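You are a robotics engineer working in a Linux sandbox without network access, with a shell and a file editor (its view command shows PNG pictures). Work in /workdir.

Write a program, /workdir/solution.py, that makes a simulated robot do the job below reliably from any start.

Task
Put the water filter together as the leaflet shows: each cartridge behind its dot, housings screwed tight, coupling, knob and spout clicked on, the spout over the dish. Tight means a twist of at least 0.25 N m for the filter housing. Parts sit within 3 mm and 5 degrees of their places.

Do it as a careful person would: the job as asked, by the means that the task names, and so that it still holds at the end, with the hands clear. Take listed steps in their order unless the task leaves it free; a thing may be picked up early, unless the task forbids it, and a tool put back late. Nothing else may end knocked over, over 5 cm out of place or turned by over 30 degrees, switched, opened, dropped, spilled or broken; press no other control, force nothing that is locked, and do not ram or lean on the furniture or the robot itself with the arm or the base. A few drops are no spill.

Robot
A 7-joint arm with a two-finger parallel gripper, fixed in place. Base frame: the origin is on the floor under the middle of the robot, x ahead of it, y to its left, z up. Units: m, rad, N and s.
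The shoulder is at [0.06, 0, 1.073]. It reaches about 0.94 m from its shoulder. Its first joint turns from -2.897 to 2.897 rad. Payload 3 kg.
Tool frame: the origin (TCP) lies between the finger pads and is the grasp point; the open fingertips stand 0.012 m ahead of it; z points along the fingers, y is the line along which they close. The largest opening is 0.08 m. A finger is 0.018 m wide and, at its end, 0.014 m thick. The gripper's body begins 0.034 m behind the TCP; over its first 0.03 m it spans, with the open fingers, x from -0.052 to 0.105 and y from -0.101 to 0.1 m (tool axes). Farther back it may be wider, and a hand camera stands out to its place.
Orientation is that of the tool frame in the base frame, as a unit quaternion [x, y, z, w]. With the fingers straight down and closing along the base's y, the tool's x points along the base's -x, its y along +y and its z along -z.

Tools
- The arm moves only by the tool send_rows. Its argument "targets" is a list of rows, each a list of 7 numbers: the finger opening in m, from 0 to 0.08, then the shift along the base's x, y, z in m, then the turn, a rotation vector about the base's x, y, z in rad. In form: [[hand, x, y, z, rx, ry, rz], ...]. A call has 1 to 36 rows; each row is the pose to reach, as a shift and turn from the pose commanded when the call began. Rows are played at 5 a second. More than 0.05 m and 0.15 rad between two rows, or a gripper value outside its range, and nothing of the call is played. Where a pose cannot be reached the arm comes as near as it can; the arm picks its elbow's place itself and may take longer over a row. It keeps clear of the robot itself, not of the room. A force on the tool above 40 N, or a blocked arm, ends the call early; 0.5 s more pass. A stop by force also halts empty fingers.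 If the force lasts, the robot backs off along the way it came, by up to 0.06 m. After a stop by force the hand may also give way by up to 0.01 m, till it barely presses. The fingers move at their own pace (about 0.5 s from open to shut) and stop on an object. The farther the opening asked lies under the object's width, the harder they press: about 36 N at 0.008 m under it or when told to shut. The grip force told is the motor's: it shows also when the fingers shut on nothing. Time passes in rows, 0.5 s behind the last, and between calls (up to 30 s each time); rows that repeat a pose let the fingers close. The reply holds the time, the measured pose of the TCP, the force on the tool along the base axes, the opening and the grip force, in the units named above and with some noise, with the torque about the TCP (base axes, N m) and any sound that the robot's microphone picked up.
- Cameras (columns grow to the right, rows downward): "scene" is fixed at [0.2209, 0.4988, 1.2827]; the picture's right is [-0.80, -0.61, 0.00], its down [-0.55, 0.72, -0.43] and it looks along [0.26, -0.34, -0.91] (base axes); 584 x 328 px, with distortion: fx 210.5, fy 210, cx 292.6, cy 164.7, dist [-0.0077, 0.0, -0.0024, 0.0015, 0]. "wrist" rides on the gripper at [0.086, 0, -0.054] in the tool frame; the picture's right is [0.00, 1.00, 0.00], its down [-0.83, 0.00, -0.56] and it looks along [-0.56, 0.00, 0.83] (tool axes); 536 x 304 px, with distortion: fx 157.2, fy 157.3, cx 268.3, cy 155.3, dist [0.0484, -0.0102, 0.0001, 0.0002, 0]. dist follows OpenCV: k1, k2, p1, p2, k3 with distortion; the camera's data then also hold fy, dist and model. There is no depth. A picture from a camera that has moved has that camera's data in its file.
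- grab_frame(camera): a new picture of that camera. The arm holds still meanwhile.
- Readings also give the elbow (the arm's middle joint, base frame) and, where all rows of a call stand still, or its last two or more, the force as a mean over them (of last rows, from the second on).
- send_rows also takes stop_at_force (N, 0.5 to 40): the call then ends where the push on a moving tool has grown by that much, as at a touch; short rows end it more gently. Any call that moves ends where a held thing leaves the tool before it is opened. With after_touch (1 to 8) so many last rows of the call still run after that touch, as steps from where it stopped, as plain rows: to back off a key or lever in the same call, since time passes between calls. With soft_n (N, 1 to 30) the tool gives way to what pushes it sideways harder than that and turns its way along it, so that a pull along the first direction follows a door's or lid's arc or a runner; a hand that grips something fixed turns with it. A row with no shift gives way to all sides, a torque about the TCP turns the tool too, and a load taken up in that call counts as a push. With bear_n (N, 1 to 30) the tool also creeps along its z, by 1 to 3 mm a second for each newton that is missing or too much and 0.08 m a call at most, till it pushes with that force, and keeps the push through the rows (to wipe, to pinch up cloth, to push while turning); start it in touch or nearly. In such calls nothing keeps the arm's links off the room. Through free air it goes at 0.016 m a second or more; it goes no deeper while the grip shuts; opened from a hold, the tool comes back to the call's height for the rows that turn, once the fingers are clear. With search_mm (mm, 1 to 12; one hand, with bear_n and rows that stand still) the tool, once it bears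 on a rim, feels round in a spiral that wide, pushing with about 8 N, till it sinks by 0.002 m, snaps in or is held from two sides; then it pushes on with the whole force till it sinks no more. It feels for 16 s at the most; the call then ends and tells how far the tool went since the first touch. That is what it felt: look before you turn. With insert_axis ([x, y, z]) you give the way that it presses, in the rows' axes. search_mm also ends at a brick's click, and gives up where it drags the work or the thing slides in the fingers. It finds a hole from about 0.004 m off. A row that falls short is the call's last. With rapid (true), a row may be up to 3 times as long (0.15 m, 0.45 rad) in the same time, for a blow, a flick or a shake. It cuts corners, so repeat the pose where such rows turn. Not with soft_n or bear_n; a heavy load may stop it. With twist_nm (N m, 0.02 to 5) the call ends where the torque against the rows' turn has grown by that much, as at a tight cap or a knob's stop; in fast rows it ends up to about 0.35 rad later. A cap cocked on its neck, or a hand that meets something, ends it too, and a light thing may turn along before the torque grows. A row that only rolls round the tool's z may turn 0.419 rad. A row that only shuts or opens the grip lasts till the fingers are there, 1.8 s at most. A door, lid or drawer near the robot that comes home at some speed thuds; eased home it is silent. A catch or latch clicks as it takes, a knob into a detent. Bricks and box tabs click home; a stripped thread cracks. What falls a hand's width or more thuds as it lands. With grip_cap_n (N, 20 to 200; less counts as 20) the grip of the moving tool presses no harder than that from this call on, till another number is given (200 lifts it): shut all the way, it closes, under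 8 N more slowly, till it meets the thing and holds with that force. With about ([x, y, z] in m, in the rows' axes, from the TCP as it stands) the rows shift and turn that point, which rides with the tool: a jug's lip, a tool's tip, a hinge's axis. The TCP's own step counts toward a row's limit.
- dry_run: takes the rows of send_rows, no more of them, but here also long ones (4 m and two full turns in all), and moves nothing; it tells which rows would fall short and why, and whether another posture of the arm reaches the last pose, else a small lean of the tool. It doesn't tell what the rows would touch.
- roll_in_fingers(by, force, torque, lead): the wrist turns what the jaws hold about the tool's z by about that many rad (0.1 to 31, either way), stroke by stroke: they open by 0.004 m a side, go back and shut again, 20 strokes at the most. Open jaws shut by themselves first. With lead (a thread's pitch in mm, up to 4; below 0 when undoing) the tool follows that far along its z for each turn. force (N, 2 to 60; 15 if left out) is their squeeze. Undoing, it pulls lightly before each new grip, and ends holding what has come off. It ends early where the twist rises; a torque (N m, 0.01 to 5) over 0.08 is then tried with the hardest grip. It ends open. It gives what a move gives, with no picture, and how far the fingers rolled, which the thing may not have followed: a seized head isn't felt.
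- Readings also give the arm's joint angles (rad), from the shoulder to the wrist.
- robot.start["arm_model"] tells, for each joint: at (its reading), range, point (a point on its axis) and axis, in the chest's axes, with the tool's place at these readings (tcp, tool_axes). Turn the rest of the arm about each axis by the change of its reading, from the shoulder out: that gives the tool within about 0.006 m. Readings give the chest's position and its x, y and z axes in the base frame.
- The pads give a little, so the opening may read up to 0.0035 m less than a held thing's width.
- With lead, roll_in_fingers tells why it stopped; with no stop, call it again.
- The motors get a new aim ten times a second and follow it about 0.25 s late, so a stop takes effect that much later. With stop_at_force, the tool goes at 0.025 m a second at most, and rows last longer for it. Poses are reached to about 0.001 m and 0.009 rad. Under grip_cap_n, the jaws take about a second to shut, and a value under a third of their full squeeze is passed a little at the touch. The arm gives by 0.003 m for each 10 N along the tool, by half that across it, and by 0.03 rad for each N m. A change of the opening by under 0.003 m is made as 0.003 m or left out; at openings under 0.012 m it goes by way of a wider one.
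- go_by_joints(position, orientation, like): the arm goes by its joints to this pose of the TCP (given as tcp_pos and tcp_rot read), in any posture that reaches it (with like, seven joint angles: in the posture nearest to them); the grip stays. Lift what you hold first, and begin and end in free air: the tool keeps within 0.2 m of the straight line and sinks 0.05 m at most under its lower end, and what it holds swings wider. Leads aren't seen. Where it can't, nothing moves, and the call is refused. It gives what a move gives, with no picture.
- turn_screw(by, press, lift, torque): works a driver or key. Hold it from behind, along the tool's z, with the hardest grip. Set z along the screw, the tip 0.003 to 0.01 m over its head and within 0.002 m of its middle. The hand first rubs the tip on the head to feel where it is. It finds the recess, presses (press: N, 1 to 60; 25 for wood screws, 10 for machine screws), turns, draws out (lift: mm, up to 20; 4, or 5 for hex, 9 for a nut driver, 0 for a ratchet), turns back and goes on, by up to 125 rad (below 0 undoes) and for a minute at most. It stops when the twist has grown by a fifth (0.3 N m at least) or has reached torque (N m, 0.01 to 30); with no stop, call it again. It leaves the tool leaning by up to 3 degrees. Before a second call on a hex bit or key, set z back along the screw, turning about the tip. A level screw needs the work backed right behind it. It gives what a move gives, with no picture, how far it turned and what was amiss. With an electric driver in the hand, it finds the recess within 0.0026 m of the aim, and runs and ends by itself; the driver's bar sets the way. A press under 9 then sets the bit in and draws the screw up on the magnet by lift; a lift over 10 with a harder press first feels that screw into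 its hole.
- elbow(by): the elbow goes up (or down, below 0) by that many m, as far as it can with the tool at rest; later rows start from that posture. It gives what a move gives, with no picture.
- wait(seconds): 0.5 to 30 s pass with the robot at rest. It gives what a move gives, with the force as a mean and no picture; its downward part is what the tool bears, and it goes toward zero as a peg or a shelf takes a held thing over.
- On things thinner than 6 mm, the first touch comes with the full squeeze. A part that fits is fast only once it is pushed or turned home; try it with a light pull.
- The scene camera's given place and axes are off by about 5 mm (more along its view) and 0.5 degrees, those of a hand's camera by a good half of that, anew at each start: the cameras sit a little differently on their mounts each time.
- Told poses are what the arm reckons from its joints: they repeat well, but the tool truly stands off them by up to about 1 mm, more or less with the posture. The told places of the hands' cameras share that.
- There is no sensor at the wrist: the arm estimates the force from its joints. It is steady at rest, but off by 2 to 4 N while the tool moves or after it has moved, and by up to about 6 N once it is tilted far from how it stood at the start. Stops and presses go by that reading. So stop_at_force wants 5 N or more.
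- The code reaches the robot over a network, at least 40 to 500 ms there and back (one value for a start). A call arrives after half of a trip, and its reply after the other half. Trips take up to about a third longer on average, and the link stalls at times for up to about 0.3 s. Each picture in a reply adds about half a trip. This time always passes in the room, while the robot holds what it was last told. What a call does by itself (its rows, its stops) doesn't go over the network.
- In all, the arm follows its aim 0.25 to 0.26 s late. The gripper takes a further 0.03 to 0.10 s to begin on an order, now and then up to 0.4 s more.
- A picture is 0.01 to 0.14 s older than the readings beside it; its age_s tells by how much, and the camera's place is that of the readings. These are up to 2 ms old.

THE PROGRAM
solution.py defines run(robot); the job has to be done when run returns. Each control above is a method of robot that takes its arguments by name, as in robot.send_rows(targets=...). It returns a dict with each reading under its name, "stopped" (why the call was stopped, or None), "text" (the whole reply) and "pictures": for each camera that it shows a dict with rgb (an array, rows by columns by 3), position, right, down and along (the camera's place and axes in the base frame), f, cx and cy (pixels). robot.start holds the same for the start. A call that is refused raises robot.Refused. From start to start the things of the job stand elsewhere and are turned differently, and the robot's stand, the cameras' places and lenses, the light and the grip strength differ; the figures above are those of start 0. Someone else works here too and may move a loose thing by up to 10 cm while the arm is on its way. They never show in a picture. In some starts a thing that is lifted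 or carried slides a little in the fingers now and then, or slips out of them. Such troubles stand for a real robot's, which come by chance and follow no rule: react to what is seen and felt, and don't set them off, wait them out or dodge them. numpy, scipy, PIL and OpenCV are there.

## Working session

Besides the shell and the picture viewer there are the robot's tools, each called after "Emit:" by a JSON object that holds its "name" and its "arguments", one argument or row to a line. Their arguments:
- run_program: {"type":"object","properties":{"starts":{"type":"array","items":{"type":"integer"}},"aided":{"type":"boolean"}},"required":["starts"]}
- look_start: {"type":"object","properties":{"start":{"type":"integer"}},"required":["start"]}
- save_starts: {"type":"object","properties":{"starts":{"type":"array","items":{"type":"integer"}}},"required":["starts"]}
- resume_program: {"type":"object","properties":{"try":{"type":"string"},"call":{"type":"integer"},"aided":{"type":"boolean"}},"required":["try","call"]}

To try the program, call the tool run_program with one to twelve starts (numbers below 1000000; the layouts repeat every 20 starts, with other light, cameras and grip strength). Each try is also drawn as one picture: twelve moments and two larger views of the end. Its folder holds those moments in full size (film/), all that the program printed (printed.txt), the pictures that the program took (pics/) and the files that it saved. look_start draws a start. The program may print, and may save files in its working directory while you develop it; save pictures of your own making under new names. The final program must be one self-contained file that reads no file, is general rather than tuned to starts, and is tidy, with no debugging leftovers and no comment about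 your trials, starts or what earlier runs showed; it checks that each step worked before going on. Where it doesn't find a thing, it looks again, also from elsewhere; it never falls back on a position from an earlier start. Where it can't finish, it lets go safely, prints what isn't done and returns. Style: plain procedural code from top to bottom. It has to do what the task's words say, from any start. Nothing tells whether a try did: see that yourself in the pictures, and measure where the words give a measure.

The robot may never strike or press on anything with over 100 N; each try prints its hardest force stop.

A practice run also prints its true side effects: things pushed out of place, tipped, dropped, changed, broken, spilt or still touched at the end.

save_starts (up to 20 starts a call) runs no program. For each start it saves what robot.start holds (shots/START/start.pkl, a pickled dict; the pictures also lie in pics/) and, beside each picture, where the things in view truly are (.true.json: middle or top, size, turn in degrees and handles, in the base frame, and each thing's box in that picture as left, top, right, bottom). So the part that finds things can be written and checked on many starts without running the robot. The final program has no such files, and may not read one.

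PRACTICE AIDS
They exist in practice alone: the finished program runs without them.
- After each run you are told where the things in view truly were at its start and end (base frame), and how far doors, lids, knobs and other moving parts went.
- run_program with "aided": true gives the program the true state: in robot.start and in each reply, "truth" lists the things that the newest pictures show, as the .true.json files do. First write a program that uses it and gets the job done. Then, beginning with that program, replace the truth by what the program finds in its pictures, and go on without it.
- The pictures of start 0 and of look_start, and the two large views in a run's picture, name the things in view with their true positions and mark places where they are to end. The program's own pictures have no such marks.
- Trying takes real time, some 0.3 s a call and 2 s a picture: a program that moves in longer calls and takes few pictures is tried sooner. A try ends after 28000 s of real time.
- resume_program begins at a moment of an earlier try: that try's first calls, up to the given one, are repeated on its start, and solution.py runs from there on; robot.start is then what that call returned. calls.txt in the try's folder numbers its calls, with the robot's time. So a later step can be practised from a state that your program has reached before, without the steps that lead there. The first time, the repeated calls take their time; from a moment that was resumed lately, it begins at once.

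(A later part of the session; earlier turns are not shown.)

```bash
cd /workdir && cat src/a_arm.py src/b_shapes.py
```

```text
import math

import cv2
import numpy as np
from scipy.spatial.transform import Rotation

TABLE = 0.72
UP = np.array([0.0, 0.0, 1.0])
MM = 0.001

ARM = {}
WORLD = {}
BUMPS = []


# ---------------------------------------------------------------- geometry

def unit(v):
    return v / np.maximum(np.linalg.norm(v, axis=-1, keepdims=True), 1e-12)


def turn(vector):
    return Rotation.from_rotvec(vector).as_matrix()


def turn_of(matrix):
    return Rotation.from_matrix(matrix).as_rotvec()


def heading(angle):
    return np.array([math.cos(angle), math.sin(angle), 0.0])


def wrap(angle):
    return (angle + math.pi) % (2 * math.pi) - math.pi


def tool_down(yaw, lean=0.0):
    """Fingers down and the hand camera facing along yaw; lean swings the fingertips that way."""
    return turn(UP * yaw) @ turn([0.0, -lean, 0.0]) @ np.diag([-1.0, 1.0, -1.0])


def circle(radius, count):
    angles = np.arange(count) * 2 * math.pi / count
    return radius * np.stack([np.cos(angles), np.sin(angles), 0 * angles], 1)


# ---------------------------------------------------------------- the arm's kinematics and room to move

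HAND_BOXES = MM * np.array([
    [[-32, -50, -105], [32, 50, -34]],
    [[-25, -104, -125], [25, 104, -34]],
    [[-32, -102, -148], [32, 0, -100]],
    [[-52, -26, -80], [-25, 26, -34]],
    [[64, -17, -80], [107, 17, -33]],
    [[30, -7, -100], [70, 7, -58]]])
FINGERTIP = 0.013
WRIST_RADIUS = 0.045
# A wall cupboard may hang over the back of the table: this far behind the trays, the arm stays under this height.
CUPBOARD = (0.26, 1.32)
MAST = np.array([[-0.18, 0.18, 0.74], [-0.18, 0.18, 1.6]])


def learn_arm(start):
    model = start["arm_model"]
    axes = np.array(start["chest axes"]).T
    chest = np.array(start["chest position"])
    ARM["at"] = np.array(model["at"])
    ARM["low"], ARM["high"] = np.array(model["range"]).T
    ARM["point"] = np.array(model["point"]) @ axes.T + chest
    ARM["axis"] = unit(np.array(model["axis"]) @ axes.T)
    ARM["tcp"] = axes @ model["tcp"] + chest
    ARM["tool"] = Rotation.from_matrix(axes @ np.array(model["tool_axes"]).T).as_matrix()


def chain(q):
    """Joint points, joint axes, TCP and tool axes for each row of joint angles."""
    rot = np.tile(np.eye(3), (len(q), 1, 1))
    shift = np.zeros((len(q), 3))
    points, axes = [], []
    for i in range(7):
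        points.append(rot @ ARM["point"][i] + shift)
        axes.append(rot @ ARM["axis"][i])
        step = turn(axes[i] * (q[:, i:i + 1] - ARM["at"][i]))
        rot = step @ rot
        shift = np.einsum("nij,nj->ni", step, shift - points[i]) + points[i]
    return np.stack(points, 1), np.stack(axes, 1), rot @ ARM["tcp"] + shift, rot @ ARM["tool"]


def solve_joints(q, pos, rot, rounds):
    """Joint angles near q that reach the poses, and which of them do."""
    q = q.copy()
    for _ in range(rounds + 1):
        points, axes, tcp, tool = chain(q)
        miss = np.hstack([pos - tcp, 0.3 * turn_of(rot @ tool.transpose(0, 2, 1))])
        jac = np.concatenate([np.cross(axes, tcp[:, None] - points), 0.3 * axes], 2)
        room = np.minimum(q - ARM["low"], ARM["high"] - q)
        ease = np.clip(room / 0.3, 0.02, 1.0)[:, :, None]
        gram = jac.transpose(0, 2, 1) @ (ease * jac) + 2e-5 * np.eye(6)
        step = ((ease * jac) @ np.linalg.solve(gram, miss[:, :, None]))[:, :, 0]
        step /= np.maximum(1.0, np.abs(step).max(1, keepdims=True) / 0.35)
        q = np.clip(q + step, ARM["low"] + 0.02, ARM["high"] - 0.02)
    return q, np.linalg.norm(miss, axis=1) < 0.001


def postures(pos, rot):
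    """Various postures for each pose: the joint angles and the index of the pose that they reach."""
    swings = [(0.0, 0.0)] + [(side * s, lift) for side in (1, -1)
                             for s, lift in ((0.5, -0.3), (0.5, 0.4), (1.1, -0.5), (1.1, 0.6), (1.6, 1.0), (1.6, -1.0))]
    index = np.repeat(np.arange(len(pos)), len(swings))
    swing, lift = np.tile(swings, (len(pos), 1)).T
    pos, rot = pos[index], rot[index]
    bearing = np.arctan2(pos[:, 1], pos[:, 0] - ARM["point"][0, 0])
    yaw = np.arctan2(-rot[:, 0, 1], rot[:, 1, 1])
    middle = (ARM["low"][6] + ARM["high"][6]) / 2
    roll = wrap(bearing - yaw - middle) + middle
    one = np.ones(len(pos))
    seeds = np.stack([bearing + swing, lift, -swing, 2.5 * one, lift * swing * 0.6, 0.8 * one, roll], 1)
    q, good = solve_joints(np.clip(seeds, ARM["low"] + 0.2, ARM["high"] - 0.2), pos, rot, 24)
    return q[good], index[good]


def segment_distance(points, a, b):
    """Distances (n, m) from points (m, 3) or (n, m, 3) to n segments."""
    along = (b - a)[:, None]
    rel = points - a[:, None]
    part = np.clip((rel * along).sum(2) / (along * along).sum(2), 0.0, 1.0)
    return np.linalg.norm(rel - part[:, :, None] * along, axis=2)


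def finger_boxes(opening):
    half = opening / 2
    boxes = [[[-0.0095, half, -0.012], [0.0095, half + 0.015, FINGERTIP]],
             [[-0.011, half, -0.034], [0.011, half + 0.026, -0.012]]]
    return np.array(boxes + [[[lo[0], -hi[1], lo[2]], [hi[0], -lo[1], hi[2]]] for lo, hi in boxes])


def depth_of(boxes, rot):
    """How far the boxes reach below the TCP, for each of the tool's orientations."""
    slope = rot[:, None, 2]
    return -np.minimum(boxes[:, 0] * slope, boxes[:, 1] * slope).sum(2).min(1)


def hand_room(pos, rot, cloud, boxes):
    """The gap between the hand, at each of the poses, and the cloud (x, y, z, radius) or the table."""
    gaps = np.full(len(pos), 0.1)
    for i in range(len(pos)):
        local = (cloud[:, :3] - pos[i]) @ rot[i]
        near = (np.abs(local[:, :2]).max(1) < 0.15) & (local[:, 2] < 0.22)
        if near.any():
            local = local[near]
            out = np.maximum(boxes[:, None, 0] - local, local - boxes[:, None, 1])
            gap = np.linalg.norm(np.maximum(out, 0.0), axis=2) + np.minimum(out.max(2), 0.0)
            side = np.hypot(local[:, 0], local[:, 1]) - WRIST_RADIUS
            wrist = np.hypot(np.maximum(side, 0.0), np.maximum(local[:, 2] + 0.095, 0.0))
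            gaps[i] = (np.minimum(gap.min(0), wrist) - cloud[near, 3]).min()
    return np.minimum(gaps, 4 * (pos[:, 2] - depth_of(HAND_BOXES, rot) - TABLE - 0.004))


def arm_room(q, cloud):
    """For each posture, the gap from the forearm and wrist to the cloud, and from the arm to the robot itself."""
    points, axes, tcp, tool = chain(q)
    wrist, side, fore = points[:, 5], axes[:, 5], axes[:, 4]
    links = [(wrist - 0.01 * side, wrist + 0.08 * side, 0.053),
             (wrist, tcp - 0.21 * tool[:, :, 2], 0.05),
             (wrist + 0.085 * side, wrist + 0.06 * side - 0.19 * fore, 0.04),
             (wrist - 0.22 * fore, points[:, 3], 0.06)]
    room = np.full(len(q), 0.1)
    for a, b, radius in links:
        lowest = np.minimum(a[:, 2], b[:, 2]) - radius
        room = np.minimum(room, lowest - TABLE - 0.01)
        tall = cloud[cloud[:, 2] > lowest.min() - 0.04]
        if len(tall):
            room = np.minimum(room, (segment_distance(tall[None, :, :3], a, b) - tall[:, 3]).min(1) - radius)
    tops = np.stack([wrist, wrist + 0.08 * side, (wrist + points[:, 3]) / 2 + 0.04 * side, points[:, 3]], 1)
    if "small tray" in WORLD:
        left, right = WORLD["big tray"]["pos"], WORLD["small tray"]["pos"]
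        back = (tops - right) @ unit(np.cross(left - right, UP))
        room = np.minimum(room, np.maximum(CUPBOARD[0] - back, CUPBOARD[1] - tops[:, :, 2]).min(1).clip(0.05) - 0.05)
    knobs = MM * np.array([[86, 0, -56, 28], [0, 80, -58, 30], [0, -80, -58, 30], [0, 80, -100, 30], [0, -75, -120, 34],
                           [0, 0, -60, 45], [0, 0, -140, 46], [0, 0, -210, 50], [0, 0, -270, 48]])
    balls = np.concatenate([tcp[:, None] + np.einsum("nij,kj->nki", tool, knobs[:, :3]),
                            np.stack([wrist, wrist + 0.08 * side, wrist + 0.07 * side - 0.1 * fore], 1)], 1)
    radii = np.r_[knobs[:, 3], 0.053, 0.053, 0.04]
    shoulder = points[:, 0]
    body = [(shoulder - 0.33 * UP, shoulder - 0.24 * UP, 0.075), (shoulder - 0.24 * UP, shoulder, 0.062),
            (shoulder - 0.075 * axes[:, 1], shoulder + 0.075 * axes[:, 1], 0.06),
            (shoulder - 0.08 * axes[:, 1], shoulder - 0.14 * UP, 0.055),
            (shoulder + 0.08 * axes[:, 1], shoulder + 0.14 * axes[:, 2], 0.055)]
    own = np.full(len(q), 0.1)
    for a, b, radius in body:
        own = np.minimum(own, (segment_distance(balls, a, b) - radii).min(1) - radius)
    elbow = np.stack([points[:, 2], points[:, 3] + 0.06 * axes[:, 3], points[:, 3] - 0.06 * axes[:, 3]], 1)
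    own = np.minimum(own, segment_distance(elbow, MAST[:1], MAST[1:]).min(1) - 0.09)
    return room, own


def posture_cost(q, cloud):
    room, own = arm_room(q, cloud)
    limit = np.minimum(q - ARM["low"], ARM["high"] - q)
    return (gap_cost(room - 0.004) + 0.6 * gap_cost(own - 0.012)
            + 32 * (np.maximum(0.25 - limit, 0.0) ** 2).sum(1) + 0.6 * q[:, 4] ** 2 + 0.15 * q[:, 2] ** 2
            + sum(10 * np.exp(-((q - bump)[:, :6] ** 2).sum(1) / 0.1) for bump in BUMPS))


def gap_cost(gap):
    return (np.maximum(0.022 - gap, 0.0) / 0.012) ** 3


# ---------------------------------------------------------------- what the things look like (mm, from the middle of the foot)
# A tube is (x, y, foot, top, outer radius, inner radius, rounding of the top, edges that show); the letters stand for
# the outer and inner rims of the top (t, i) and of the foot (b, u), and the sides (s). A wire is (points, radius);
# a box is (low corner, high corner).

def path(corners, step):
    """Points about step apart along the straight lines between the corners."""
    corners = np.array(corners, float)
    legs = [np.linspace(a, b, 2 + int(np.linalg.norm(b - a) / step))[:-1] for a, b in zip(corners, corners[1:])]
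    return np.vstack(legs + [corners[-1]])


def loop(points):
    return np.vstack([points, points[:1]])


NECKS = [np.array([0.0, y, 30.0]) * MM for y in (80, 0, -80)]
NIPPLE = np.array([0.0, 130, 30.0]) * MM
STEM = np.array([-22, -141, 30.0]) * MM
SOCKET = np.array([25.0, -141, 30.0]) * MM
SEAT = np.array([-78.0, -141, 8.0]) * MM
DOTS = [circle(7.4, 16)[:, [2, 0, 1]] + [-45.3, y, 16.0] for y in (80, 0, -80)]
SPOUT_BENDS = [[0, 0, 44], [0, 0, 141], [-9.3, 0, 159], [-27, 0, 167.6], [-86.5, 0, 167.6], [-99.6, 0, 160],
               [-104, 0, 148], [-104, 0, 130]]
TRAY_RIMS = [[[123 * s, -110, 10], [123 * s, 110, 10]] for s in (1, -1)] + [[[-110, 123 * s, 10], [110, 123 * s, 10]] for s in (1, -1)]
CARTRIDGE = {"tubes": [(0, 0, 0, 7.5, 17.5, 0, 0, "b"), (0, 0, 7.5, 83.5, 17.5, 0, 0, "bs"),
                       (0, 0, 83.5, 90.7, 17.8, 0, 0, "tb"), (0, 0, 90.7, 102, 6.9, 0, 2, "ts")]}
SHAPES = {
    "base": {"tubes": [(0, y, 30, 47, 21.95, 18.95, 0, "tibs") for y in (80, 0, -80)]
             + [(0, y, 29.8, 30, 4.85, 0, 0, "t") for y in (80, 0, -80)]
             + [(25, -141, 30, 47, 13.1, 8.1, 0, "ti"), (-22, -141, 30, 43, 4.9, 0, 0, ""),
                (0, 130, 30, 43, 4, 0, 0, ""), (-78, -141, 8, 13.4, 31.9, 28.6, 0, "")],
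             "boxes": [([-44.5, -174, 0], [44.5, 144, 29.5]), ([-110, -173, 0], [-45, -109, 7.5])],
             "wires": [(loop(dot), 0.0) for dot in DOTS]},
    "dish": {"tubes": [(0, 0, 1.5, 17.7, 27.8, 25.3, 0, "tibs"), (0, 0, 3, 14, 25.3, 19.7, 0, "i"), (0, 0, 0, 3, 19.7, 0, 0, "t")]},
    "grille": {"tubes": [(0, 0, 3, 8, 24, 0, 1.4, "t"), (0, 0, 1, 3, 23.8, 0, 0, "b"), (0, 0, 7.9, 8, 2, 0, 0, "t")]},
    "knob": {"tubes": [(0, 0, 2, 24, 16, 0, 2.3, "ts"), (0, 0, 0, 2, 15.7, 5.2, 0, "bu")]},
    "coupling": {"tubes": [(0, 0, 0, 21.5, 9.9, 0, 1, "bs"), (0, 0, 22.1, 27.8, 7.3, 3, 0, "tib")]},
    "seal": {"tubes": [(0, 0, 0, 4, 26.9, 22.9, 0, "")], "wires": [(loop(circle(24.9, 44)) + 2 * UP, 2.5)]},
    "sediment": CARTRIDGE, "carbon": CARTRIDGE, "ceramic": CARTRIDGE,
    "cap": {"tubes": [(0, 0, 2, 18, 14, 0, 2.1, "ts"), (0, 0, 0, 2, 13.7, 7.3, 0, "bu")]},
    "housing": {"tubes": [(0, 0, 113.7, 133, 17.6, 0, 3.5, "tbs")], "glass": [(0, 0, 0, 107, 26.4, 0, 0, "bs")]},
    "spout": {"tubes": [(0, 0, 0, 16, 6.3, 0, 0, "b"), (0, 0, 16, 36, 11.9, 0, 3, "tbs"), (0, 0, 42.4, 43.4, 7.9, 0, 0, "b")],
              "wires": [(path(SPOUT_BENDS, 5), 6.0)]},
    "big tray": {"wires": [(path(rim, 10), 1.5) for rim in TRAY_RIMS], "boxes": [([x, -116, 4], [x, 116, 12]) for x in (-97, -73)]},
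    "small tray": {"wires": [(path(rim, 10), 1.5) for rim in TRAY_RIMS], "boxes": [([x, -86, 4], [x, -34, 12]) for x in (-27, -3)],
                   "tubes": [(104, 0, 4, 20, 12, 8, 0, "")]},
    "leaflet": {"wires": [(path([[0.58 * z, -225, z], [0.58 * z, 225, z]], 20), 4.0) for z in range(5, 276, 18)]},
}

# Spots that have a telling colour.
CARTRIDGE_TOP = ("white", circle(12.5, 8) + 90.7 * UP)
PAINT = {"dish": ("dark", circle(22, 8) + 14 * UP), "grille": ("holes", np.vstack([np.zeros((6, 3)), circle(9.3, 19), circle(18, 29)]) + 8 * UP),
         "knob": ("teal", circle(9, 8) + 24 * UP), "coupling": ("bluer", circle(5.5, 8) + 27 * UP),
         "seal": ("red", circle(24.9, 24) + 2 * UP), "cap": ("blue", circle(9, 8) + 18 * UP),
         "sediment": CARTRIDGE_TOP, "carbon": CARTRIDGE_TOP, "ceramic": CARTRIDGE_TOP,
         "housing": ("white", circle(10, 8) + 133 * UP), "spout": ("grey", path(SPOUT_BENDS[3:5], 8)),
         "base": ("white", np.array([[x, y, 30] for x in (-33, 33) for y in (-120, -40, 40, 120)]))}

CORE = path([[0, 0, 15], [0, 0, 75]], 8)
PAINT_LYING = {"sediment": ("white", CORE), "carbon": ("black", CORE), "ceramic": ("orange", CORE),
               "knob": ("teal", circle(11, 8) + 8 * UP), "cap": ("blue", circle(11, 8) + 6 * UP),
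               "housing": ("white", CORE / 4 + 112 * UP)}

# How the parts are laid out on their trays: where to look first.
LAYOUT = {"small tray": {"dish": (-15, 60, 0), "grille": (-15, -60, 8), "knob": (63, -75, 0), "coupling": (63, 75, 0),
                         "cap 1": (-91, 70, 0), "cap 2": (-91, 0, 0), "cap 3": (-91, -70, 0), "spout": (104, 0, 1)},
          "big tray": {"seal 1": (-85, 85, 8), "seal 2": (-85, 0, 8), "seal 3": (-85, -85, 8),
                       "carbon": (-5, 80, 0), "ceramic": (-5, 0, 0), "sediment": (-5, -80, 0),
                       "housing 1": (75, -85, 0), "housing 2": (75, 0, 0), "housing 3": (75, 85, 0)}}
TRAY_FLOOR = 0.004
SPOUT_LEAN = 0.075

# What tells the trays and the base from afar: the height of a level, and colours at spots on it.
MARKS = {
    "small tray": (16, [("blue", circle(6, 4) + [-91, y, 0]) for y in (70, 0, -70)]
                   + [("teal", circle(8, 4) + [63, -75, 0]), ("dark", circle(20, 6) + [-15, 60, 0]),
                      ("grey", path([[-55, -95, 0], [-55, 95, 0]], 30))]),
    "big tray": (14, [("red", circle(25, 10) + [-85, y, 0]) for y in (85, 0, -85)]
                 + [("grey", np.array([[-85, y, 0] for y in (85, 0, -85)])),
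                    ("grey", path([[-45, -112, 0], [110, -112, 0]], 30)), ("grey", path([[-45, 112, 0], [110, 112, 0]], 30))]),
    "base": (34, [("dark", circle(19, 8) + [0, y, 0]) for y in (80, 0, -80)]
             + [("white", path([[-34, -160, 0], [-34, 130, 0]], 30)), ("white", np.array([[0, y, 0] for y in (-115, -40, 40, 115)])),
                ("white", circle(10, 4) + [-76, -141, 0]), ("dark", path([[-70, -70, 0], [-70, 140, 0]], 30))]),
}


def make_thing(kind, pos, rot=None):
    return {"kind": kind, "pos": np.array(pos, float), "rot": np.eye(3) if rot is None else rot}


def shape_of(thing):
    return thing.get("shape") or SHAPES[thing["kind"]]


def place_in(thing, local):
    return thing["pos"] + local @ thing["rot"].T


def yaw_of(thing):
    return math.atan2(thing["rot"][1, 0], thing["rot"][0, 0])


def tilt_of(thing):
    return math.acos(np.clip(thing["rot"][2, 2], -1.0, 1.0))


def paint_of(thing):
    paints = PAINT_LYING if tilt_of(thing) > 1 and thing["kind"] in PAINT_LYING else PAINT
    tint, spots = paints.get(thing["kind"], ("grey", np.zeros((0, 3))))
    return tint, place_in(thing, spots * MM)


def cloud_of(thing):
    """Balls (x, y, z, radius) that cover the thing's surface."""
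    shape = shape_of(thing)
    balls = []
    for x, y, foot, top, radius, *_ in shape.get("tubes", []) + shape.get("glass", []):
        for z in np.linspace(top, foot, 1 + int((top - foot) // 14)):
            rim = circle(radius, max(4, int(radius * 0.7))) + [x, y, z]
            balls.append(np.c_[rim, np.zeros(len(rim))])
    for points, radius in shape.get("wires", []):
        if radius:
            balls.append(np.c_[points, np.full(len(points), radius)])
    for low, high in shape.get("boxes", []):
        x, y = np.meshgrid(*[np.linspace(low[i], high[i], 2 + int((high[i] - low[i]) // 16)) for i in (0, 1)])
        balls.append(np.c_[x.ravel(), y.ravel(), np.full(x.size, high[2]), np.zeros(x.size)])
    balls = np.vstack(balls) * MM
    return np.c_[place_in(thing, balls[:, :3]), balls[:, 3]]


def outline(thing, eye):
    """Points on the edges that the thing shows from eye, and the directions in which those edges run."""
    shape = shape_of(thing)
    eye = (eye - thing["pos"]) @ thing["rot"] / MM
    points, ways = [], []
    for x, y, foot, top, outer, inner, fillet, edges in shape.get("tubes", []) + shape.get("glass", []):
        for letter, radius, z, rounding in (("t", outer, top, fillet), ("i", inner, top, 0), ("b", outer, foot, 0),
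                                            ("u", inner, foot, 0)):
            if letter in edges:
                ring = circle(1.0, int(10 + 1.7 * radius))
                way = np.cross(UP, ring)
                rim = ring * (radius - rounding) + [x, y, z - rounding]
                normal = unit(np.cross(way, rim - eye))
                normal *= np.sign((normal * (ring + UP)).sum(1, keepdims=True))
                shows = (rounding == 0) | ((normal[:, 2] > -0.05) & ((normal * ring).sum(1) > -0.05))
                points.append((rim + rounding * normal)[shows])
                ways.append(way[shows])
        if "s" in edges:
            bearing = math.atan2(eye[1] - y, eye[0] - x)
            spread = math.acos(min(1.0, outer / math.hypot(eye[0] - x, eye[1] - y)))
            heights = np.linspace(foot + 1.5, top - fillet - 1.0, 3 + int((top - foot) // 4))
            for angle in (bearing + spread, bearing - spread):
                points.append(heading(angle) * outer + [x, y, 0] + np.outer(heights, UP))
                ways.append(np.tile(UP, (len(heights), 1)))
    for line, radius in shape.get("wires", []):
        middle, way = (line[1:] + line[:-1]) / 2, unit(line[1:] - line[:-1])
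        side = unit(np.cross(way, middle - eye))
        for sign in (1, -1) if radius else (0,):
            points.append(middle + sign * radius * side)
            ways.append(way)
    return place_in(thing, np.vstack(points) * MM), np.vstack(ways) @ thing["rot"].T


def through_boxes(start, way, boxes):
    """Whether the rays from start to start + way pass through any of the boxes."""
    way = np.where(np.abs(way) < 1e-9, 1e-9, way)
    a, b = (boxes[:, None, 0] - start) / way, (boxes[:, None, 1] - start) / way
    return (np.maximum(np.minimum(a, b).max(2), 0.0) < np.minimum(np.maximum(a, b).min(2), 1.0)).any(0)


def covered(points, eye, thing, margin):
    """Which points the thing, grown by margin (mm), hides from eye."""
    shape = shape_of(thing)
    start = (points - thing["pos"]) @ thing["rot"] / MM
    way = (eye - points) @ thing["rot"] / MM
    hidden = np.zeros(len(points), bool)
    rise = np.where(np.abs(way[:, 2]) < 1e-6, 1e-6, way[:, 2])
    flat = way[:, :2]
    for x, y, foot, top, outer, inner, fillet, _ in shape.get("tubes", []):
        top -= fillet * (margin < 0)
        ends = np.sort(np.stack([foot - margin - start[:, 2], top + margin - start[:, 2]]) / rise, 0).clip(0.0, 1.0)
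        rel = start[:, :2] - [x, y]
        closest = np.clip(-(rel * flat).sum(1) / np.maximum((flat * flat).sum(1), 1e-9), ends[0], ends[1])
        radii = np.linalg.norm(rel + np.stack([closest, ends[0], ends[1]])[:, :, None] * flat, axis=2)
        if top - foot + 2 * margin > 0:
            hidden |= (ends[1] > ends[0]) & (radii[0] < outer + margin) & (radii.max(0) > inner - margin * (inner > 0))
    if "boxes" in shape:
        hidden |= through_boxes(start, way, np.array(shape["boxes"], float))
    if margin > 0:
        for line, radius in shape.get("wires", []):
            if radius:
                hidden |= segment_distance(line[None], start, start + way).min(1) < radius + margin + 0.5
    return hidden
```

```bash
cd /workdir && cat src/c_vision.py
```

```text
# ---------------------------------------------------------------- pictures

CAMERA = {"error": np.zeros(6)}


def learn_camera(start):
    """Where the hand camera is said to sit on the tool."""
    picture = start["pictures"]["wrist"]
    CAMERA["at"] = (picture["position"] - ARM["tcp"]) @ ARM["tool"]
    CAMERA["axes"] = ARM["tool"].T @ np.array([picture["right"], picture["down"], picture["along"]]).T
    CAMERA["error"] = np.zeros(6)


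def make_view(picture, opening):
    told = Rotation.from_matrix(np.array([picture["right"], picture["down"], picture["along"]]).T).as_matrix()
    tool = told @ CAMERA["axes"].T
    image = cv2.GaussianBlur(picture["rgb"].astype(np.float32), (0, 0), 0.7)
    view = {"image": image, "told": told, "told at": np.array(picture["position"]), "opening": opening,
            "tool": tool, "tcp": picture["position"] - tool @ CAMERA["at"],
            "focal": np.array([picture["f"], picture.get("fy", picture["f"])]),
            "middle": np.array([picture["cx"], picture["cy"]]), "dist": np.array(picture.get("dist", np.zeros(5))),
            "slopes": slopes(image), "crisp": slopes(image - 0.9 * cv2.GaussianBlur(image, (0, 0), 3.0)),
            "level": image.mean(2) + 25, "tints": tints(image)}
    return aim_view(view)


def slopes(image):
    return [cv2.Sobel(image, cv2.CV_32F, *way, ksize=3, scale=0.125) for way in ((1, 0), (0, 1))]


def tints(image):
    """How much each pixel is of each colour, from 0 to 1; brightness is taken against that of the whole picture."""
    red, green, blue = np.log(image + 8).transpose(2, 0, 1)
    light = (red + green + blue) / 3
    light -= np.median(light[:len(light) * 2 // 3])
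    levels = {"blue": np.minimum(blue - red - 0.35, 2 * (blue - green - 0.12)) / 0.3,
              "teal": np.minimum(green - red - 0.3, 2 * (green - blue + 0.2)) / 0.3,
              "red": (red - green - 0.5) / 0.3, "grey": (0.6 - np.abs(red - blue - 0.05)) / 0.25,
              "bluer": (blue - red - cv2.GaussianBlur(blue - red, (0, 0), 18) - 0.12) / 0.25,
              "holes": (cv2.morphologyEx(light, cv2.MORPH_BLACKHAT, np.ones((9, 9))) - 0.05) / 0.2,
              "orange": (red - blue - 0.7) / 0.4, "black": (-0.2 - light) / 0.4,
              "white": (light - 0.05) / 0.3, "dark": (0.3 - light) / 0.4}
    return {name: np.clip(level, 0.0, 1.0) for name, level in levels.items()}


def aim_view(view):
    view["eye"] = view["told at"] + view["told"] @ CAMERA["error"][:3]
    view["axes"] = view["told"] @ turn(CAMERA["error"][3:])
    return view


def project(view, points):
    """Pixels of the points; far outside the picture for those that aren't in front of the camera."""
    local = (points - view["eye"]) @ view["axes"]
    depth = np.maximum(local[..., 2], 1e-6)
    x, y = np.clip(local[..., 0] / depth, -1.9, 1.9), np.clip(local[..., 1] / depth, -1.3, 1.3)
    k1, k2, p1, p2, k3 = view["dist"]
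    r2 = x * x + y * y
    gain = 1 + r2 * (k1 + r2 * (k2 + r2 * k3))
    bent = np.stack([x * gain + 2 * p1 * x * y + p2 * (r2 + 2 * x * x), y * gain + p1 * (r2 + 2 * y * y) + 2 * p2 * x * y], -1)
    return np.where(((np.abs(x) < 1.9) & (np.abs(y) < 1.3) & (depth > 0.02))[..., None],
                    bent * view["focal"] + view["middle"], -1000.0)


def in_picture(view, pixels, border=3):
    height, width = view["image"].shape[:2]
    return ((pixels > border) & (pixels < [width - 1 - border, height - 1 - border])).all(-1)


def sample(image, pixels):
    flat = pixels.reshape(-1, 2).astype(np.float32)
    padded = np.resize(flat, (-(-len(flat) // 512), 512, 2))
    values = cv2.remap(image, padded, None, cv2.INTER_LINEAR, borderMode=cv2.BORDER_REPLICATE)
    return values.reshape(-1, *image.shape[2:])[:len(flat)].reshape(pixels.shape[:-1] + image.shape[2:])


def behind_fingers(view, points):
    """Which points the fingers hide; they are grown by the uncertainty of the camera's place."""
    half = view["opening"] / 2
    boxes = np.array([[[-0.012, half - 0.002, -0.014], [0.012, half + 0.017, 0.014]],
                      [[-0.013, half + 0.002, -0.024], [0.013, half + 0.025, -0.008]],
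                      [[-0.014, half - 0.002, -0.04], [0.014, half + 0.03, -0.022]],
                      [[-0.034, -0.11, -0.1], [0.034, 0.11, -0.032]]])
    mirrored = boxes[:3] * [1, -1, 1]
    mirrored[:, :, 1] = mirrored[:, ::-1, 1]
    start = (points - view["tcp"]) @ view["tool"]
    return through_boxes(start, (view["eye"] - points) @ view["tool"], np.vstack([boxes, mirrored]))


def seen_edges(view, thing, others):
    """The thing's edge points that show in the view, their pixels and the edges' normals in the picture."""
    points, ways = outline(thing, view["eye"])
    pixels = project(view, points)
    show = ~covered(points, view["eye"], thing, -0.3)
    show[show] = unhidden(view, points[show], others)
    points, pixels = points[show], pixels[show]
    run = unit(project(view, points + 1e-4 * ways[show]) - pixels)
    return points, pixels, np.stack([-run[:, 1], run[:, 0]], 1)


def edge_strength(view, pixels, normals):
    """Contrast across the edges at these pixels, from 0 to 1."""
    right, down = (sample(slope, pixels) for slope in view["crisp"])
    across = np.linalg.norm(right * normals[:, :1] + down * normals[:, 1:], axis=-1)
    along = np.linalg.norm(right * normals[:, 1:] - down * normals[:, :1], axis=-1)
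    contrast = np.maximum(across - along, 0.0) / sample(view["level"], pixels)
    return contrast / (contrast + 0.03)


def nearest_edges(view, pixels, normals, reach):
    """How far along its normal each pixel lies from an edge in the picture, and that edge's weight."""
    steps = np.arange(-reach - 0.25, reach + 0.3, 0.25)
    spots = pixels[:, None] + steps[:, None] * normals[:, None]
    across = sum(sample(view["slopes"][i], spots) * normals[:, None, i:i + 1] for i in (0, 1))
    slope = cv2.GaussianBlur(np.linalg.norm(across, axis=2), (5, 1), 1.0, borderType=cv2.BORDER_REPLICATE)
    peaks = (slope[:, 1:-1] >= slope[:, :-2]) & (slope[:, 1:-1] > slope[:, 2:])
    merit = slope[:, 1:-1] * peaks * np.exp(-(steps[1:-1] / reach) ** 2)
    best, rows = merit.argmax(1) + 1, np.arange(len(pixels))
    before, peak, after = slope[rows, best - 1], slope[rows, best], slope[rows, best + 1]
    offset = steps[best] + 0.125 * np.clip((before - after) / np.minimum(before - 2 * peak + after, -1e-6), -1, 1)
    contrast = peak / sample(view["level"], pixels)
    return offset, (merit.max(1) > 0) * np.clip((contrast - 0.02) / 0.1, 0.0, 1.0)


def pixel_rates(view, points, pixels, normals):
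    """Pixels along the normals for each metre that the points move along x, y and z."""
    return np.stack([((project(view, points + 1e-4 * way) - pixels) * normals).sum(1) / 1e-4 for way in np.eye(3)], 1)


def fit_thing(views, thing, others, moves, pivot=None, reaches=(3.0, 2.0, 1.5, 1.25), calibrate=False):
    """Move the thing till its edges lie on those in the views.

    Each column of moves is a shift and a turn about pivot that is as likely as the others. With calibrate,
    the camera's place on the hand is fitted too. Returns the thing and the share of its edges that were found."""
    thing = dict(thing)
    pivot = np.zeros(3) if pivot is None else (pivot - thing["pos"]) @ thing["rot"]
    count = moves.shape[1]
    spread = np.array([0.005, 0.005, 0.005, 0.01, 0.01, 0.01]) * calibrate
    gone = np.r_[np.zeros(count), calibrate * CAMERA["error"] / np.maximum(spread, 1e-9)]
    share = 0.0
    for reach in reaches:
        rates, offsets, weights = [], [], []
        centre = place_in(thing, pivot)
        for view in views:
            points, pixels, normals = seen_edges(aim_view(view), thing, others)
            if len(points) < 8:
                continue
            rate = pixel_rates(view, points, pixels, normals)
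            own = np.hstack([rate, np.cross(points - centre, rate)]) @ moves
            camera = -np.hstack([rate @ view["told"], np.cross(points - view["eye"], rate) @ view["told"]]) * spread
            offset, weight = nearest_edges(view, pixels, normals, reach)
            rates.append(np.hstack([own, camera]))
            offsets.append(offset)
            weights.append(weight)
        if not rates:
            return thing, 0.0
        rates, offsets, weights = np.vstack(rates), np.concatenate(offsets), np.concatenate(weights)
        step = np.zeros(count + 6)
        for _ in range(5):
            trust = weights / (1 + ((offsets - rates @ step) / (0.35 * reach)) ** 2) ** 1.5
            step = np.linalg.solve(rates.T @ (rates * trust[:, None]) + np.eye(count + 6), rates.T @ (trust * offsets) - gone)
        gone += step
        twist = moves @ step[:count]
        thing["rot"] = turn(twist[3:]) @ thing["rot"]
        thing["pos"] = centre + twist[:3] - thing["rot"] @ pivot
        CAMERA["error"] = CAMERA["error"] + step[count:] * spread
        share = float(((np.abs(offsets - rates @ step) < 0.7) & (weights > 0.1)).mean())
    return thing, share


def unhidden(view, points, others):
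    show = in_picture(view, project(view, points)) & ~behind_fingers(view, points)
    for other in others:
        if show.any():
            show[show] = ~covered(points[show], view["eye"], other, 1.0)
    return show


def shift_scores(views, thing, others, shifts):
    """For each small shift of the thing, how well its edges and its colour agree with the views."""
    edges, count, colour, spots = np.zeros(len(shifts)), 0, np.zeros(len(shifts)), 0
    tint, paint = paint_of(thing)
    for view in views:
        points, pixels, normals = seen_edges(view, thing, others)
        if len(points) >= 8:
            every = slice(None, None, 1 + len(points) // 110)
            moved = project(view, points[every] + shifts[:, None])
            edges += (edge_strength(view, moved, normals[every]) * in_picture(view, moved)).sum(1)
            count += len(points[every])
            shown = paint[unhidden(view, paint, others)]
            if len(shown):
                colour += sample(view["tints"][tint], project(view, shown + shifts[:, None])).sum(1)
                spots += len(shown)
    return edges / (count + 5) * (0.3 + 0.7 * (colour + 0.5) / (spots + 1))


def square(reach, step):
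    line = np.arange(-round(reach / step), round(reach / step) + 1) * step
    x, y = np.meshgrid(line, line)
    return np.c_[x.ravel(), y.ravel(), np.zeros(x.size)]


def freedom(shift=(0, 0, 0), spin=(0, 0, 0), axes=np.eye(3)):
    """Columns for fit_thing, from the likely shifts along the axes and turns about them."""
    both = np.kron(np.eye(2), axes) * np.r_[shift, spin]
    return both[:, np.r_[shift, spin] > 0]


STANDING = freedom((0.01, 0.01, 0))
TURNING = freedom((0.01, 0.01, 0), (0, 0, 0.05))
LEANING = freedom((0.005, 0.005, 0), (0.04, 0.04, 0.1))


def likeness(views, thing, others):
    return float(shift_scores(views, thing, others, np.zeros((1, 3)))[0])


def locate(views, thing, others, reach=0.008):
    """Find a standing thing that is within reach of where it is thought to be; also gives its likeness there."""
    shifts = square(reach, reach / 8)
    thing = dict(thing, pos=thing["pos"] + shifts[shift_scores(views, thing, others, shifts).argmax()])
    moves = STANDING if thing["kind"] in PAINT and thing["kind"] not in ("base", "spout") and tilt_of(thing) < 1 else TURNING
    if thing["kind"] == "spout" and len(views) > 1:
        moves = LEANING
    thing, _ = fit_thing(views, thing, others, moves)
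    return thing, likeness(views, thing, others)


# ---------------------------------------------------------------- finding things from afar

MAP_STEP = 0.004
MAP = square(0.8, MAP_STEP).reshape(401, 401, 3) + [0.3, 0.2, TABLE]


def find_marks(views, name, yaws):
    """The place of a tray or of the base, by its colours on a map of the table; also gives how well they agree."""
    level, marks = MARKS[name]
    spots = MAP + level * MM * UP
    sums, total = {tint: 0.0 for tint, _ in marks}, 1e-3
    for view in views:
        distance = np.linalg.norm(spots - view["eye"], axis=2)
        pixels = project(view, spots)
        weight = in_picture(view, pixels) & (distance < 0.85)
        weight[weight] = ~behind_fingers(view, spots[weight])
        weight = weight / distance ** 4
        total = total + weight
        for tint in sums:
            sums[tint] = sums[tint] + weight * sample(view["tints"][tint], pixels)
    maps = {tint: np.pad(cv2.GaussianBlur((sums[tint] / total).astype(np.float32), (0, 0), 0.6), 50) for tint in sums}
    if "red" in maps:
        maps["red"] = np.minimum(3 * maps["red"], 1.0)
    best = (-1.0, None)
    for yaw in yaws:
        score = np.zeros(MAP.shape[:2], np.float32)
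        for tint, points in marks:
            cells = np.round(points * MM @ turn(UP * yaw).T / MAP_STEP).astype(int) + 50
            score += np.sqrt(sum(maps[tint][y:y + len(MAP), x:x + len(MAP)] for x, y, _ in cells) / len(cells)) / len(marks)
        if score.max() > best[0]:
            best = (float(score.max()), make_thing(name, MAP[np.unravel_index(score.argmax(), score.shape)], turn(UP * yaw)))
    return best[1], best[0]


def find_leaflet(views, base):
    """The leaflet behind the base: the sloping plane on which the views show the same print."""
    across, height = np.meshgrid(np.arange(-0.45, 0.451, 0.006), np.arange(0.02, 0.2, 0.006))
    sheet = np.stack([0.58 * height, across, height], 2)
    greys = [cv2.GaussianBlur(np.log(view["image"].mean(2) + 8), (0, 0), 0.8) for view in views]
    best = (0.0, None)
    for yaw in np.radians(np.arange(-39, 40, 3)):
        for back in np.arange(0.04, 0.3, 0.008):
            plane = make_thing("leaflet", place_in(base, np.array([back, 0, 0])), base["rot"] @ turn(UP * yaw))
            spots = place_in(plane, sheet)
            prints = []
            for view, grey in zip(views, greys):
                pixels = project(view, spots)
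                patch = sample(grey, pixels)
                detail = patch - cv2.blur(patch, (7, 7))
                prints.append(in_picture(view, pixels) * detail / np.sqrt(cv2.blur(detail ** 2, (9, 9)) + 0.003))
            alike = (sum(prints) ** 2 - sum(one ** 2 for one in prints)).mean(0)
            window = np.convolve(alike, np.ones(68) / 68, "same")
            if window.max() > best[0]:
                best = (float(window.max()), dict(plane, pos=place_in(plane, np.array([0, across[0, window.argmax()], 0]))))
    return best[1], best[0]


def search(views, thing, others, reach):
    """Look for a standing thing within reach of where it was; gives the best match and its likeness."""
    tile = square(0.024, 0.003)
    found = []
    for middle in square(reach, 0.051):
        there = dict(thing, pos=thing["pos"] + middle)
        scores = shift_scores(views, there, nearby(others, there, views), tile)
        for other in others:
            scores *= np.linalg.norm((there["pos"] + tile - other["pos"])[:, :2], axis=1) > 0.02
        found.append((scores.max(), dict(there, pos=there["pos"] + tile[scores.argmax()])))
    found.sort(key=lambda match: -match[0])
    return max((locate(views, match, others, 0.004) for _, match in found[:5]), key=lambda match: match[1])


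def nearby(others, thing, views):
    """Those of the others that may hide the thing in one of the views."""
    eyes = np.array([view["eye"] for view in views])
    spots = np.tile(thing["pos"], (len(eyes), 1))
    return [other for other in others
            if segment_distance(other["pos"][None] * [1, 1, 0], spots * [1, 1, 0], eyes * [1, 1, 0] + 1e-6).min()
            < {"base": 0.25, "spout": 0.18}.get(other["kind"], 0.1)]
```

```bash
cd /workdir && cat src/d_move.py
```

```text
# ---------------------------------------------------------------- moving

HAND = {"held": None, "plan": None}
OVER_ALL = TABLE + 0.215


class Trouble(Exception):
    """A step didn't go as it should."""


def note(reply, may_stop=False):
    """Keep the readings; a lost load or a stop that wasn't looked for is trouble."""
    HAND.update(pos=np.array(reply["tcp_pos"]), rot=Rotation.from_quat(reply["tcp_rot"]).as_matrix(),
                q=np.array(reply["joint angles"]), width=reply["width"], force=np.array(reply["wrist_force"]),
                torque=np.array(reply["torque"]), text=reply["text"])
    held = HAND["held"]
    if held and HAND["width"] < max(0.002, held["width"] - 0.006):
        HAND["held"] = None
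        thing = held_in_world(held, HAND["pos"], HAND["rot"])
        WORLD[held["name"]] = dict(thing, pos=np.r_[thing["pos"][:2], TABLE], lost="fallen")
        raise Trouble(f"the {held['name']} slipped out of the fingers")
    if reply["stopped"] and not may_stop:
        BUMPS.append(HAND["q"])
        raise Trouble(f"the arm stopped: {reply['stopped']}")
    return reply["stopped"]


def held_in_world(held, pos, rot):
    return make_thing(held["kind"], pos + rot @ held["pos"], rot @ held["rot"])


def play(robot, steps, **options):
    """Send rows of shift and turn with the present opening; gives the reason if one of the options ended them."""
    rows = [[HAND["opening"], *map(float, step)] for step in steps]
    return note(robot.send_rows(targets=rows, **options), may_stop=bool(options))


def glide(robot, shift, spin=(0, 0, 0), pace=0.03, rest=1, **options):
    """Go straight by shift and spin, at pace (m for each row)."""
    step = np.r_[shift, spin]
    count = int(min(36 - rest, max(1, math.ceil(max(np.linalg.norm(shift) / pace, np.linalg.norm(spin) / 0.13)))))
    return play(robot, [step * min(1.0, (i + 1) / count) for i in range(count + rest)], **options)


def move(robot, pos, rot=None, **options):
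    spin = np.zeros(3) if rot is None else turn_of(rot @ HAND["rot"].T)
    return glide(robot, pos - HAND["pos"], spin, **options)


def settle(robot, pos, rot):
    """Come to the pose from above. The joints' friction then acts as it will on the way farther down."""
    for above in (0.007, 0.0035, 0.0):
        move(robot, pos + above * UP, rot, pace=0.008, rest=1)
    if np.linalg.norm(pos - HAND["pos"]) > 0.003:
        raise Trouble("the arm doesn't get to its place")


def set_fingers(robot, opening):
    HAND["opening"] = float(np.clip(opening, 0.0, 0.08))
    play(robot, np.zeros((3, 6)))


def look(robot):
    return make_view(robot.grab_frame(camera="wrist")["pictures"]["wrist"], HAND["width"])


def others_than(*names):
    return [thing for name, thing in WORLD.items() if name not in names]


def cloud_without(*names):
    return np.vstack([cloud_of(thing) for thing in others_than(*names)] + [np.zeros((0, 4))])


def load_boxes(held):
    """Boxes, in the tool's axes, round a held thing."""
    if held is None:
        return np.zeros((0, 2, 3))
    balls = cloud_of(held)
    pieces = np.array_split(balls[np.argsort(balls[:, :3] @ held["rot"][:, 2])], 5)
    return np.array([[(piece[:, :3] - piece[:, 3:]).min(0), (piece[:, :3] + piece[:, 3:]).max(0)] for piece in pieces])


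def clear_height(rots, held):
    """The height of the TCP at which the hand and its load pass over all the things."""
    return OVER_ALL + depth_of(np.vstack([HAND_BOXES, finger_boxes(0.08), load_boxes(held)]), rots)


def hand_cost(pos, rot, cloud, opening, load):
    near = cloud[np.linalg.norm(cloud[:, :2] - pos[:, :2].mean(0), axis=1) < 0.2 + np.ptp(pos[:, :2], axis=0).max()]
    fingers = hand_room(pos, rot, near, np.vstack([finger_boxes(opening), load]))
    return gap_cost(hand_room(pos, rot, near, HAND_BOXES)) + gap_cost(fingers + 0.013) + 3000 * np.maximum(0.002 - fingers, 0.0)


def plan_visit(goals, rots, dislike, rise, opening, cloud, held=None):
    """Choose among goal poses, and the way to it: down from above, in from the side and down by rise."""
    load = load_boxes(held)
    hovers = goals + rise * UP
    cost = dislike + np.maximum(hand_cost(goals, rots, cloud, opening, load[:0]), hand_cost(hovers, rots, cloud, opening, load[:0]))
    q, index, total = np.zeros((0, 7)), np.zeros(0, int), np.zeros(0)
    for batch in np.array_split(np.argsort(cost), 1 + len(cost) // 25):
        if len(total) and cost[batch[0]] > min(total.min() + 0.5, 40):
            break
        found, which = postures(goals[batch], rots[batch])
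        if len(found):
            q, index = np.vstack([q, found]), np.r_[index, batch[which]]
            total = np.r_[total, cost[batch[which]] + posture_cost(found, cloud)]
    if not len(q):
        raise Trouble("the place is out of reach")
    keep = []
    for i in np.argsort(total):
        if len(keep) < 24 and all(index[i] != index[k] or np.abs(q[i] - q[k]).max() > 0.3 for k in keep):
            keep.append(i)
    q, index, total = q[keep], index[keep], total[keep]
    best = None
    for offset in np.vstack([np.zeros((1, 3))] + [circle(radius, 8) for radius in (0.035, 0.08, 0.13)]):
        extra = 8 * np.linalg.norm(offset) + 0.2 * offset.any()
        live = np.flatnonzero(total + extra < (best["cost"] if best else np.inf))
        if not len(live):
            break
        poses, back = np.unique(index[live], return_inverse=True)
        sides = hovers[poses] + offset
        tops = np.c_[sides[:, :2], np.maximum(sides[:, 2], clear_height(rots[poses], held))]
        legs = [np.linspace(goals[poses], hovers[poses], 2 + int(rise / 0.04))[1:],
                np.linspace(hovers[poses], sides, 1 + math.ceil(np.linalg.norm(offset) / 0.025))[1:],
                np.linspace(sides, tops, 8)[1:]]
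        joints, worst, along = q[live], np.zeros(len(live)), np.zeros(len(poses))
        for leg, stations in enumerate(legs):
            for station in stations:
                joints, good = solve_joints(joints, station[back], rots[poses][back], 4)
                worst = np.maximum(worst, posture_cost(joints, cloud) + 100 * ~good)
                if leg:
                    along = np.maximum(along, hand_cost(station, rots[poses], cloud, opening, load))
        sums = total[live] + worst + along[back] + extra
        k = sums.argmin()
        if best is None or sums[k] < best["cost"]:
            i = index[live[k]]
            best = {"cost": sums[k], "choice": i, "goal": goals[i], "rot": rots[i], "hover": hovers[i], "offset": offset,
                    "top": tops[back[k]], "joints": joints[k], "final": q[live[k]]}
    return best


def nearness(q, cloud, held):
    """For each posture, the cost of the nearest gap round the arm, the hand and its load."""
    _, _, tcp, tool = chain(q)
    room, own = arm_room(q, cloud)
    hand = hand_room(tcp, tool, cloud, np.vstack([HAND_BOXES, finger_boxes(0.08), load_boxes(held)]))
    return gap_cost(np.minimum(room, hand) - 0.008) + gap_cost(own)


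def swing_cost(first, last, cloud, held):
    """How near to anything the arm comes, and how far the hand strays, when the joints go straight."""
    q = np.linspace(first, last, 6 + int(np.abs(last - first).max() / 0.1))
    _, _, tcp, tool = chain(q)
    near = nearness(q, cloud, held)
    sag = min(tcp[0, 2], tcp[-1, 2]) - tcp[:, 2].min()
    stray = segment_distance(tcp[None], tcp[:1], tcp[-1:] + 1e-6).max()
    tilt = np.arccos(np.clip(-tool[:, 2, 2], -1, 1))
    return (near.max() - max(near[0], near[-1]) + 100 * max(0.0, sag - 0.025) + 30 * max(0.0, stray - 0.13)
            + 5 * max(0.0, tilt.max() - max(tilt[0], tilt[-1]) - 0.35))


def route(first, last, cloud, held, splits=3):
    """Postures by which the arm gets from first to last through free air, and the cost of the worst leg."""
    direct = swing_cost(first, last, cloud, held)
    if direct < 0.4 or not splits:
        return [last], direct
    between = (first + last) / 2
    _, _, tcp, tool = chain(np.array([first, last, between]))
    out = (tcp - ARM["point"][0]) * [1, 1, 0]
    reach, height = np.linalg.norm(out[:2], axis=1).mean(), tcp[:2, 2].max()
    ways = [unit(unit(out[0]) + unit(out[1])), unit(out[2])]
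    vias = np.array([ARM["point"][0] * [1, 1, 0] + (reach + more) * way + min(height + lift, max(height, 1.13)) * UP
                     for way in ways for more in (0.0, -0.07, 0.07, 0.15) for lift in (0.0, 0.05, 0.13)])
    level = tool_down(math.atan2(-tool[2, 0, 1], tool[2, 1, 1]), np.arctan2(-tool[:2, 2, 0], -tool[:2, 2, 2]).mean())
    q, good = solve_joints(np.tile(between, (len(vias), 1)), vias, np.tile(level, (len(vias), 1, 1)), 20)
    near = nearness(q, cloud, held)
    good &= near < nearness(np.array([first, last]), cloud, held).max() + 0.1
    if not good.any():
        return [last], direct
    q = q[good]
    own = posture_cost(q, cloud) + 0.3 * np.abs(q - between).sum(1) + near[good]
    shortlist = np.argsort(own)[:8]
    best = min(shortlist, key=lambda i: own[i] + swing_cost(first, q[i], cloud, held) + swing_cost(q[i], last, cloud, held))
    (there, cost), (on, more) = route(first, q[best], cloud, held, splits - 1), route(q[best], last, cloud, held, splits - 1)
    return (there + on, max(cost, more)) if max(cost, more) < direct else ([last], direct)


def travel(robot, pos, rot, joints, cloud):
    """Go by the joints through the free air above the things."""
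    stations, cost = route(HAND["q"], joints, cloud, HAND["held"])
    debug("travel", round(cost, 2), len(stations))
    _, _, places, turns = chain(np.array(stations))
    places[-1], turns[-1] = pos, rot
    for place, axes, posture in zip(places, turns, stations):
        quat = Rotation.from_matrix(axes).as_quat()
        try:
            note(robot.go_by_joints(position=place.tolist(), orientation=quat.tolist(), like=posture.tolist()))
        except robot.Refused:
            debug("REFUSED")
            _, _, line, tools = chain(np.linspace(HAND["q"], posture, 5))
            for i in range(1, 5):
                move(robot, np.r_[line[i, :2], max(line[i, 2], min(line[0, 2], line[4, 2]))], tools[i], rest=0)
    move(robot, pos, rot)


def go_over(robot, plan, cloud):
    debug("plan", round(plan["cost"], 2), plan["offset"], np.round(plan["final"], 1))
    if plan["cost"] > 40:
        raise Trouble("there is no room for the hand")
    go_clear(robot)
    travel(robot, plan["top"], plan["rot"], plan["joints"], cloud)


def go_down(robot, plan):
    HAND["plan"] = plan
    if plan["offset"].any():
        move(robot, plan["hover"] + plan["offset"], plan["rot"], pace=0.02, rest=0)
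    move(robot, plan["hover"], plan["rot"], pace=0.02, rest=2)


def go_clear(robot):
    """Back up into the free air, the way that the hand came down."""
    plan, HAND["plan"] = HAND["plan"], None
    if plan and HAND["pos"][2] < plan["hover"][2] - 0.003:
        move(robot, np.r_[HAND["pos"][:2], plan["hover"][2]], pace=0.008, rest=0)
    if plan and plan["offset"].any():
        glide(robot, plan["offset"], pace=0.02, rest=0)
    top = clear_height(HAND["rot"][None], HAND["held"])[0]
    if HAND["pos"][2] < top - 0.005:
        move(robot, np.r_[HAND["pos"][:2], top], rest=0)
```

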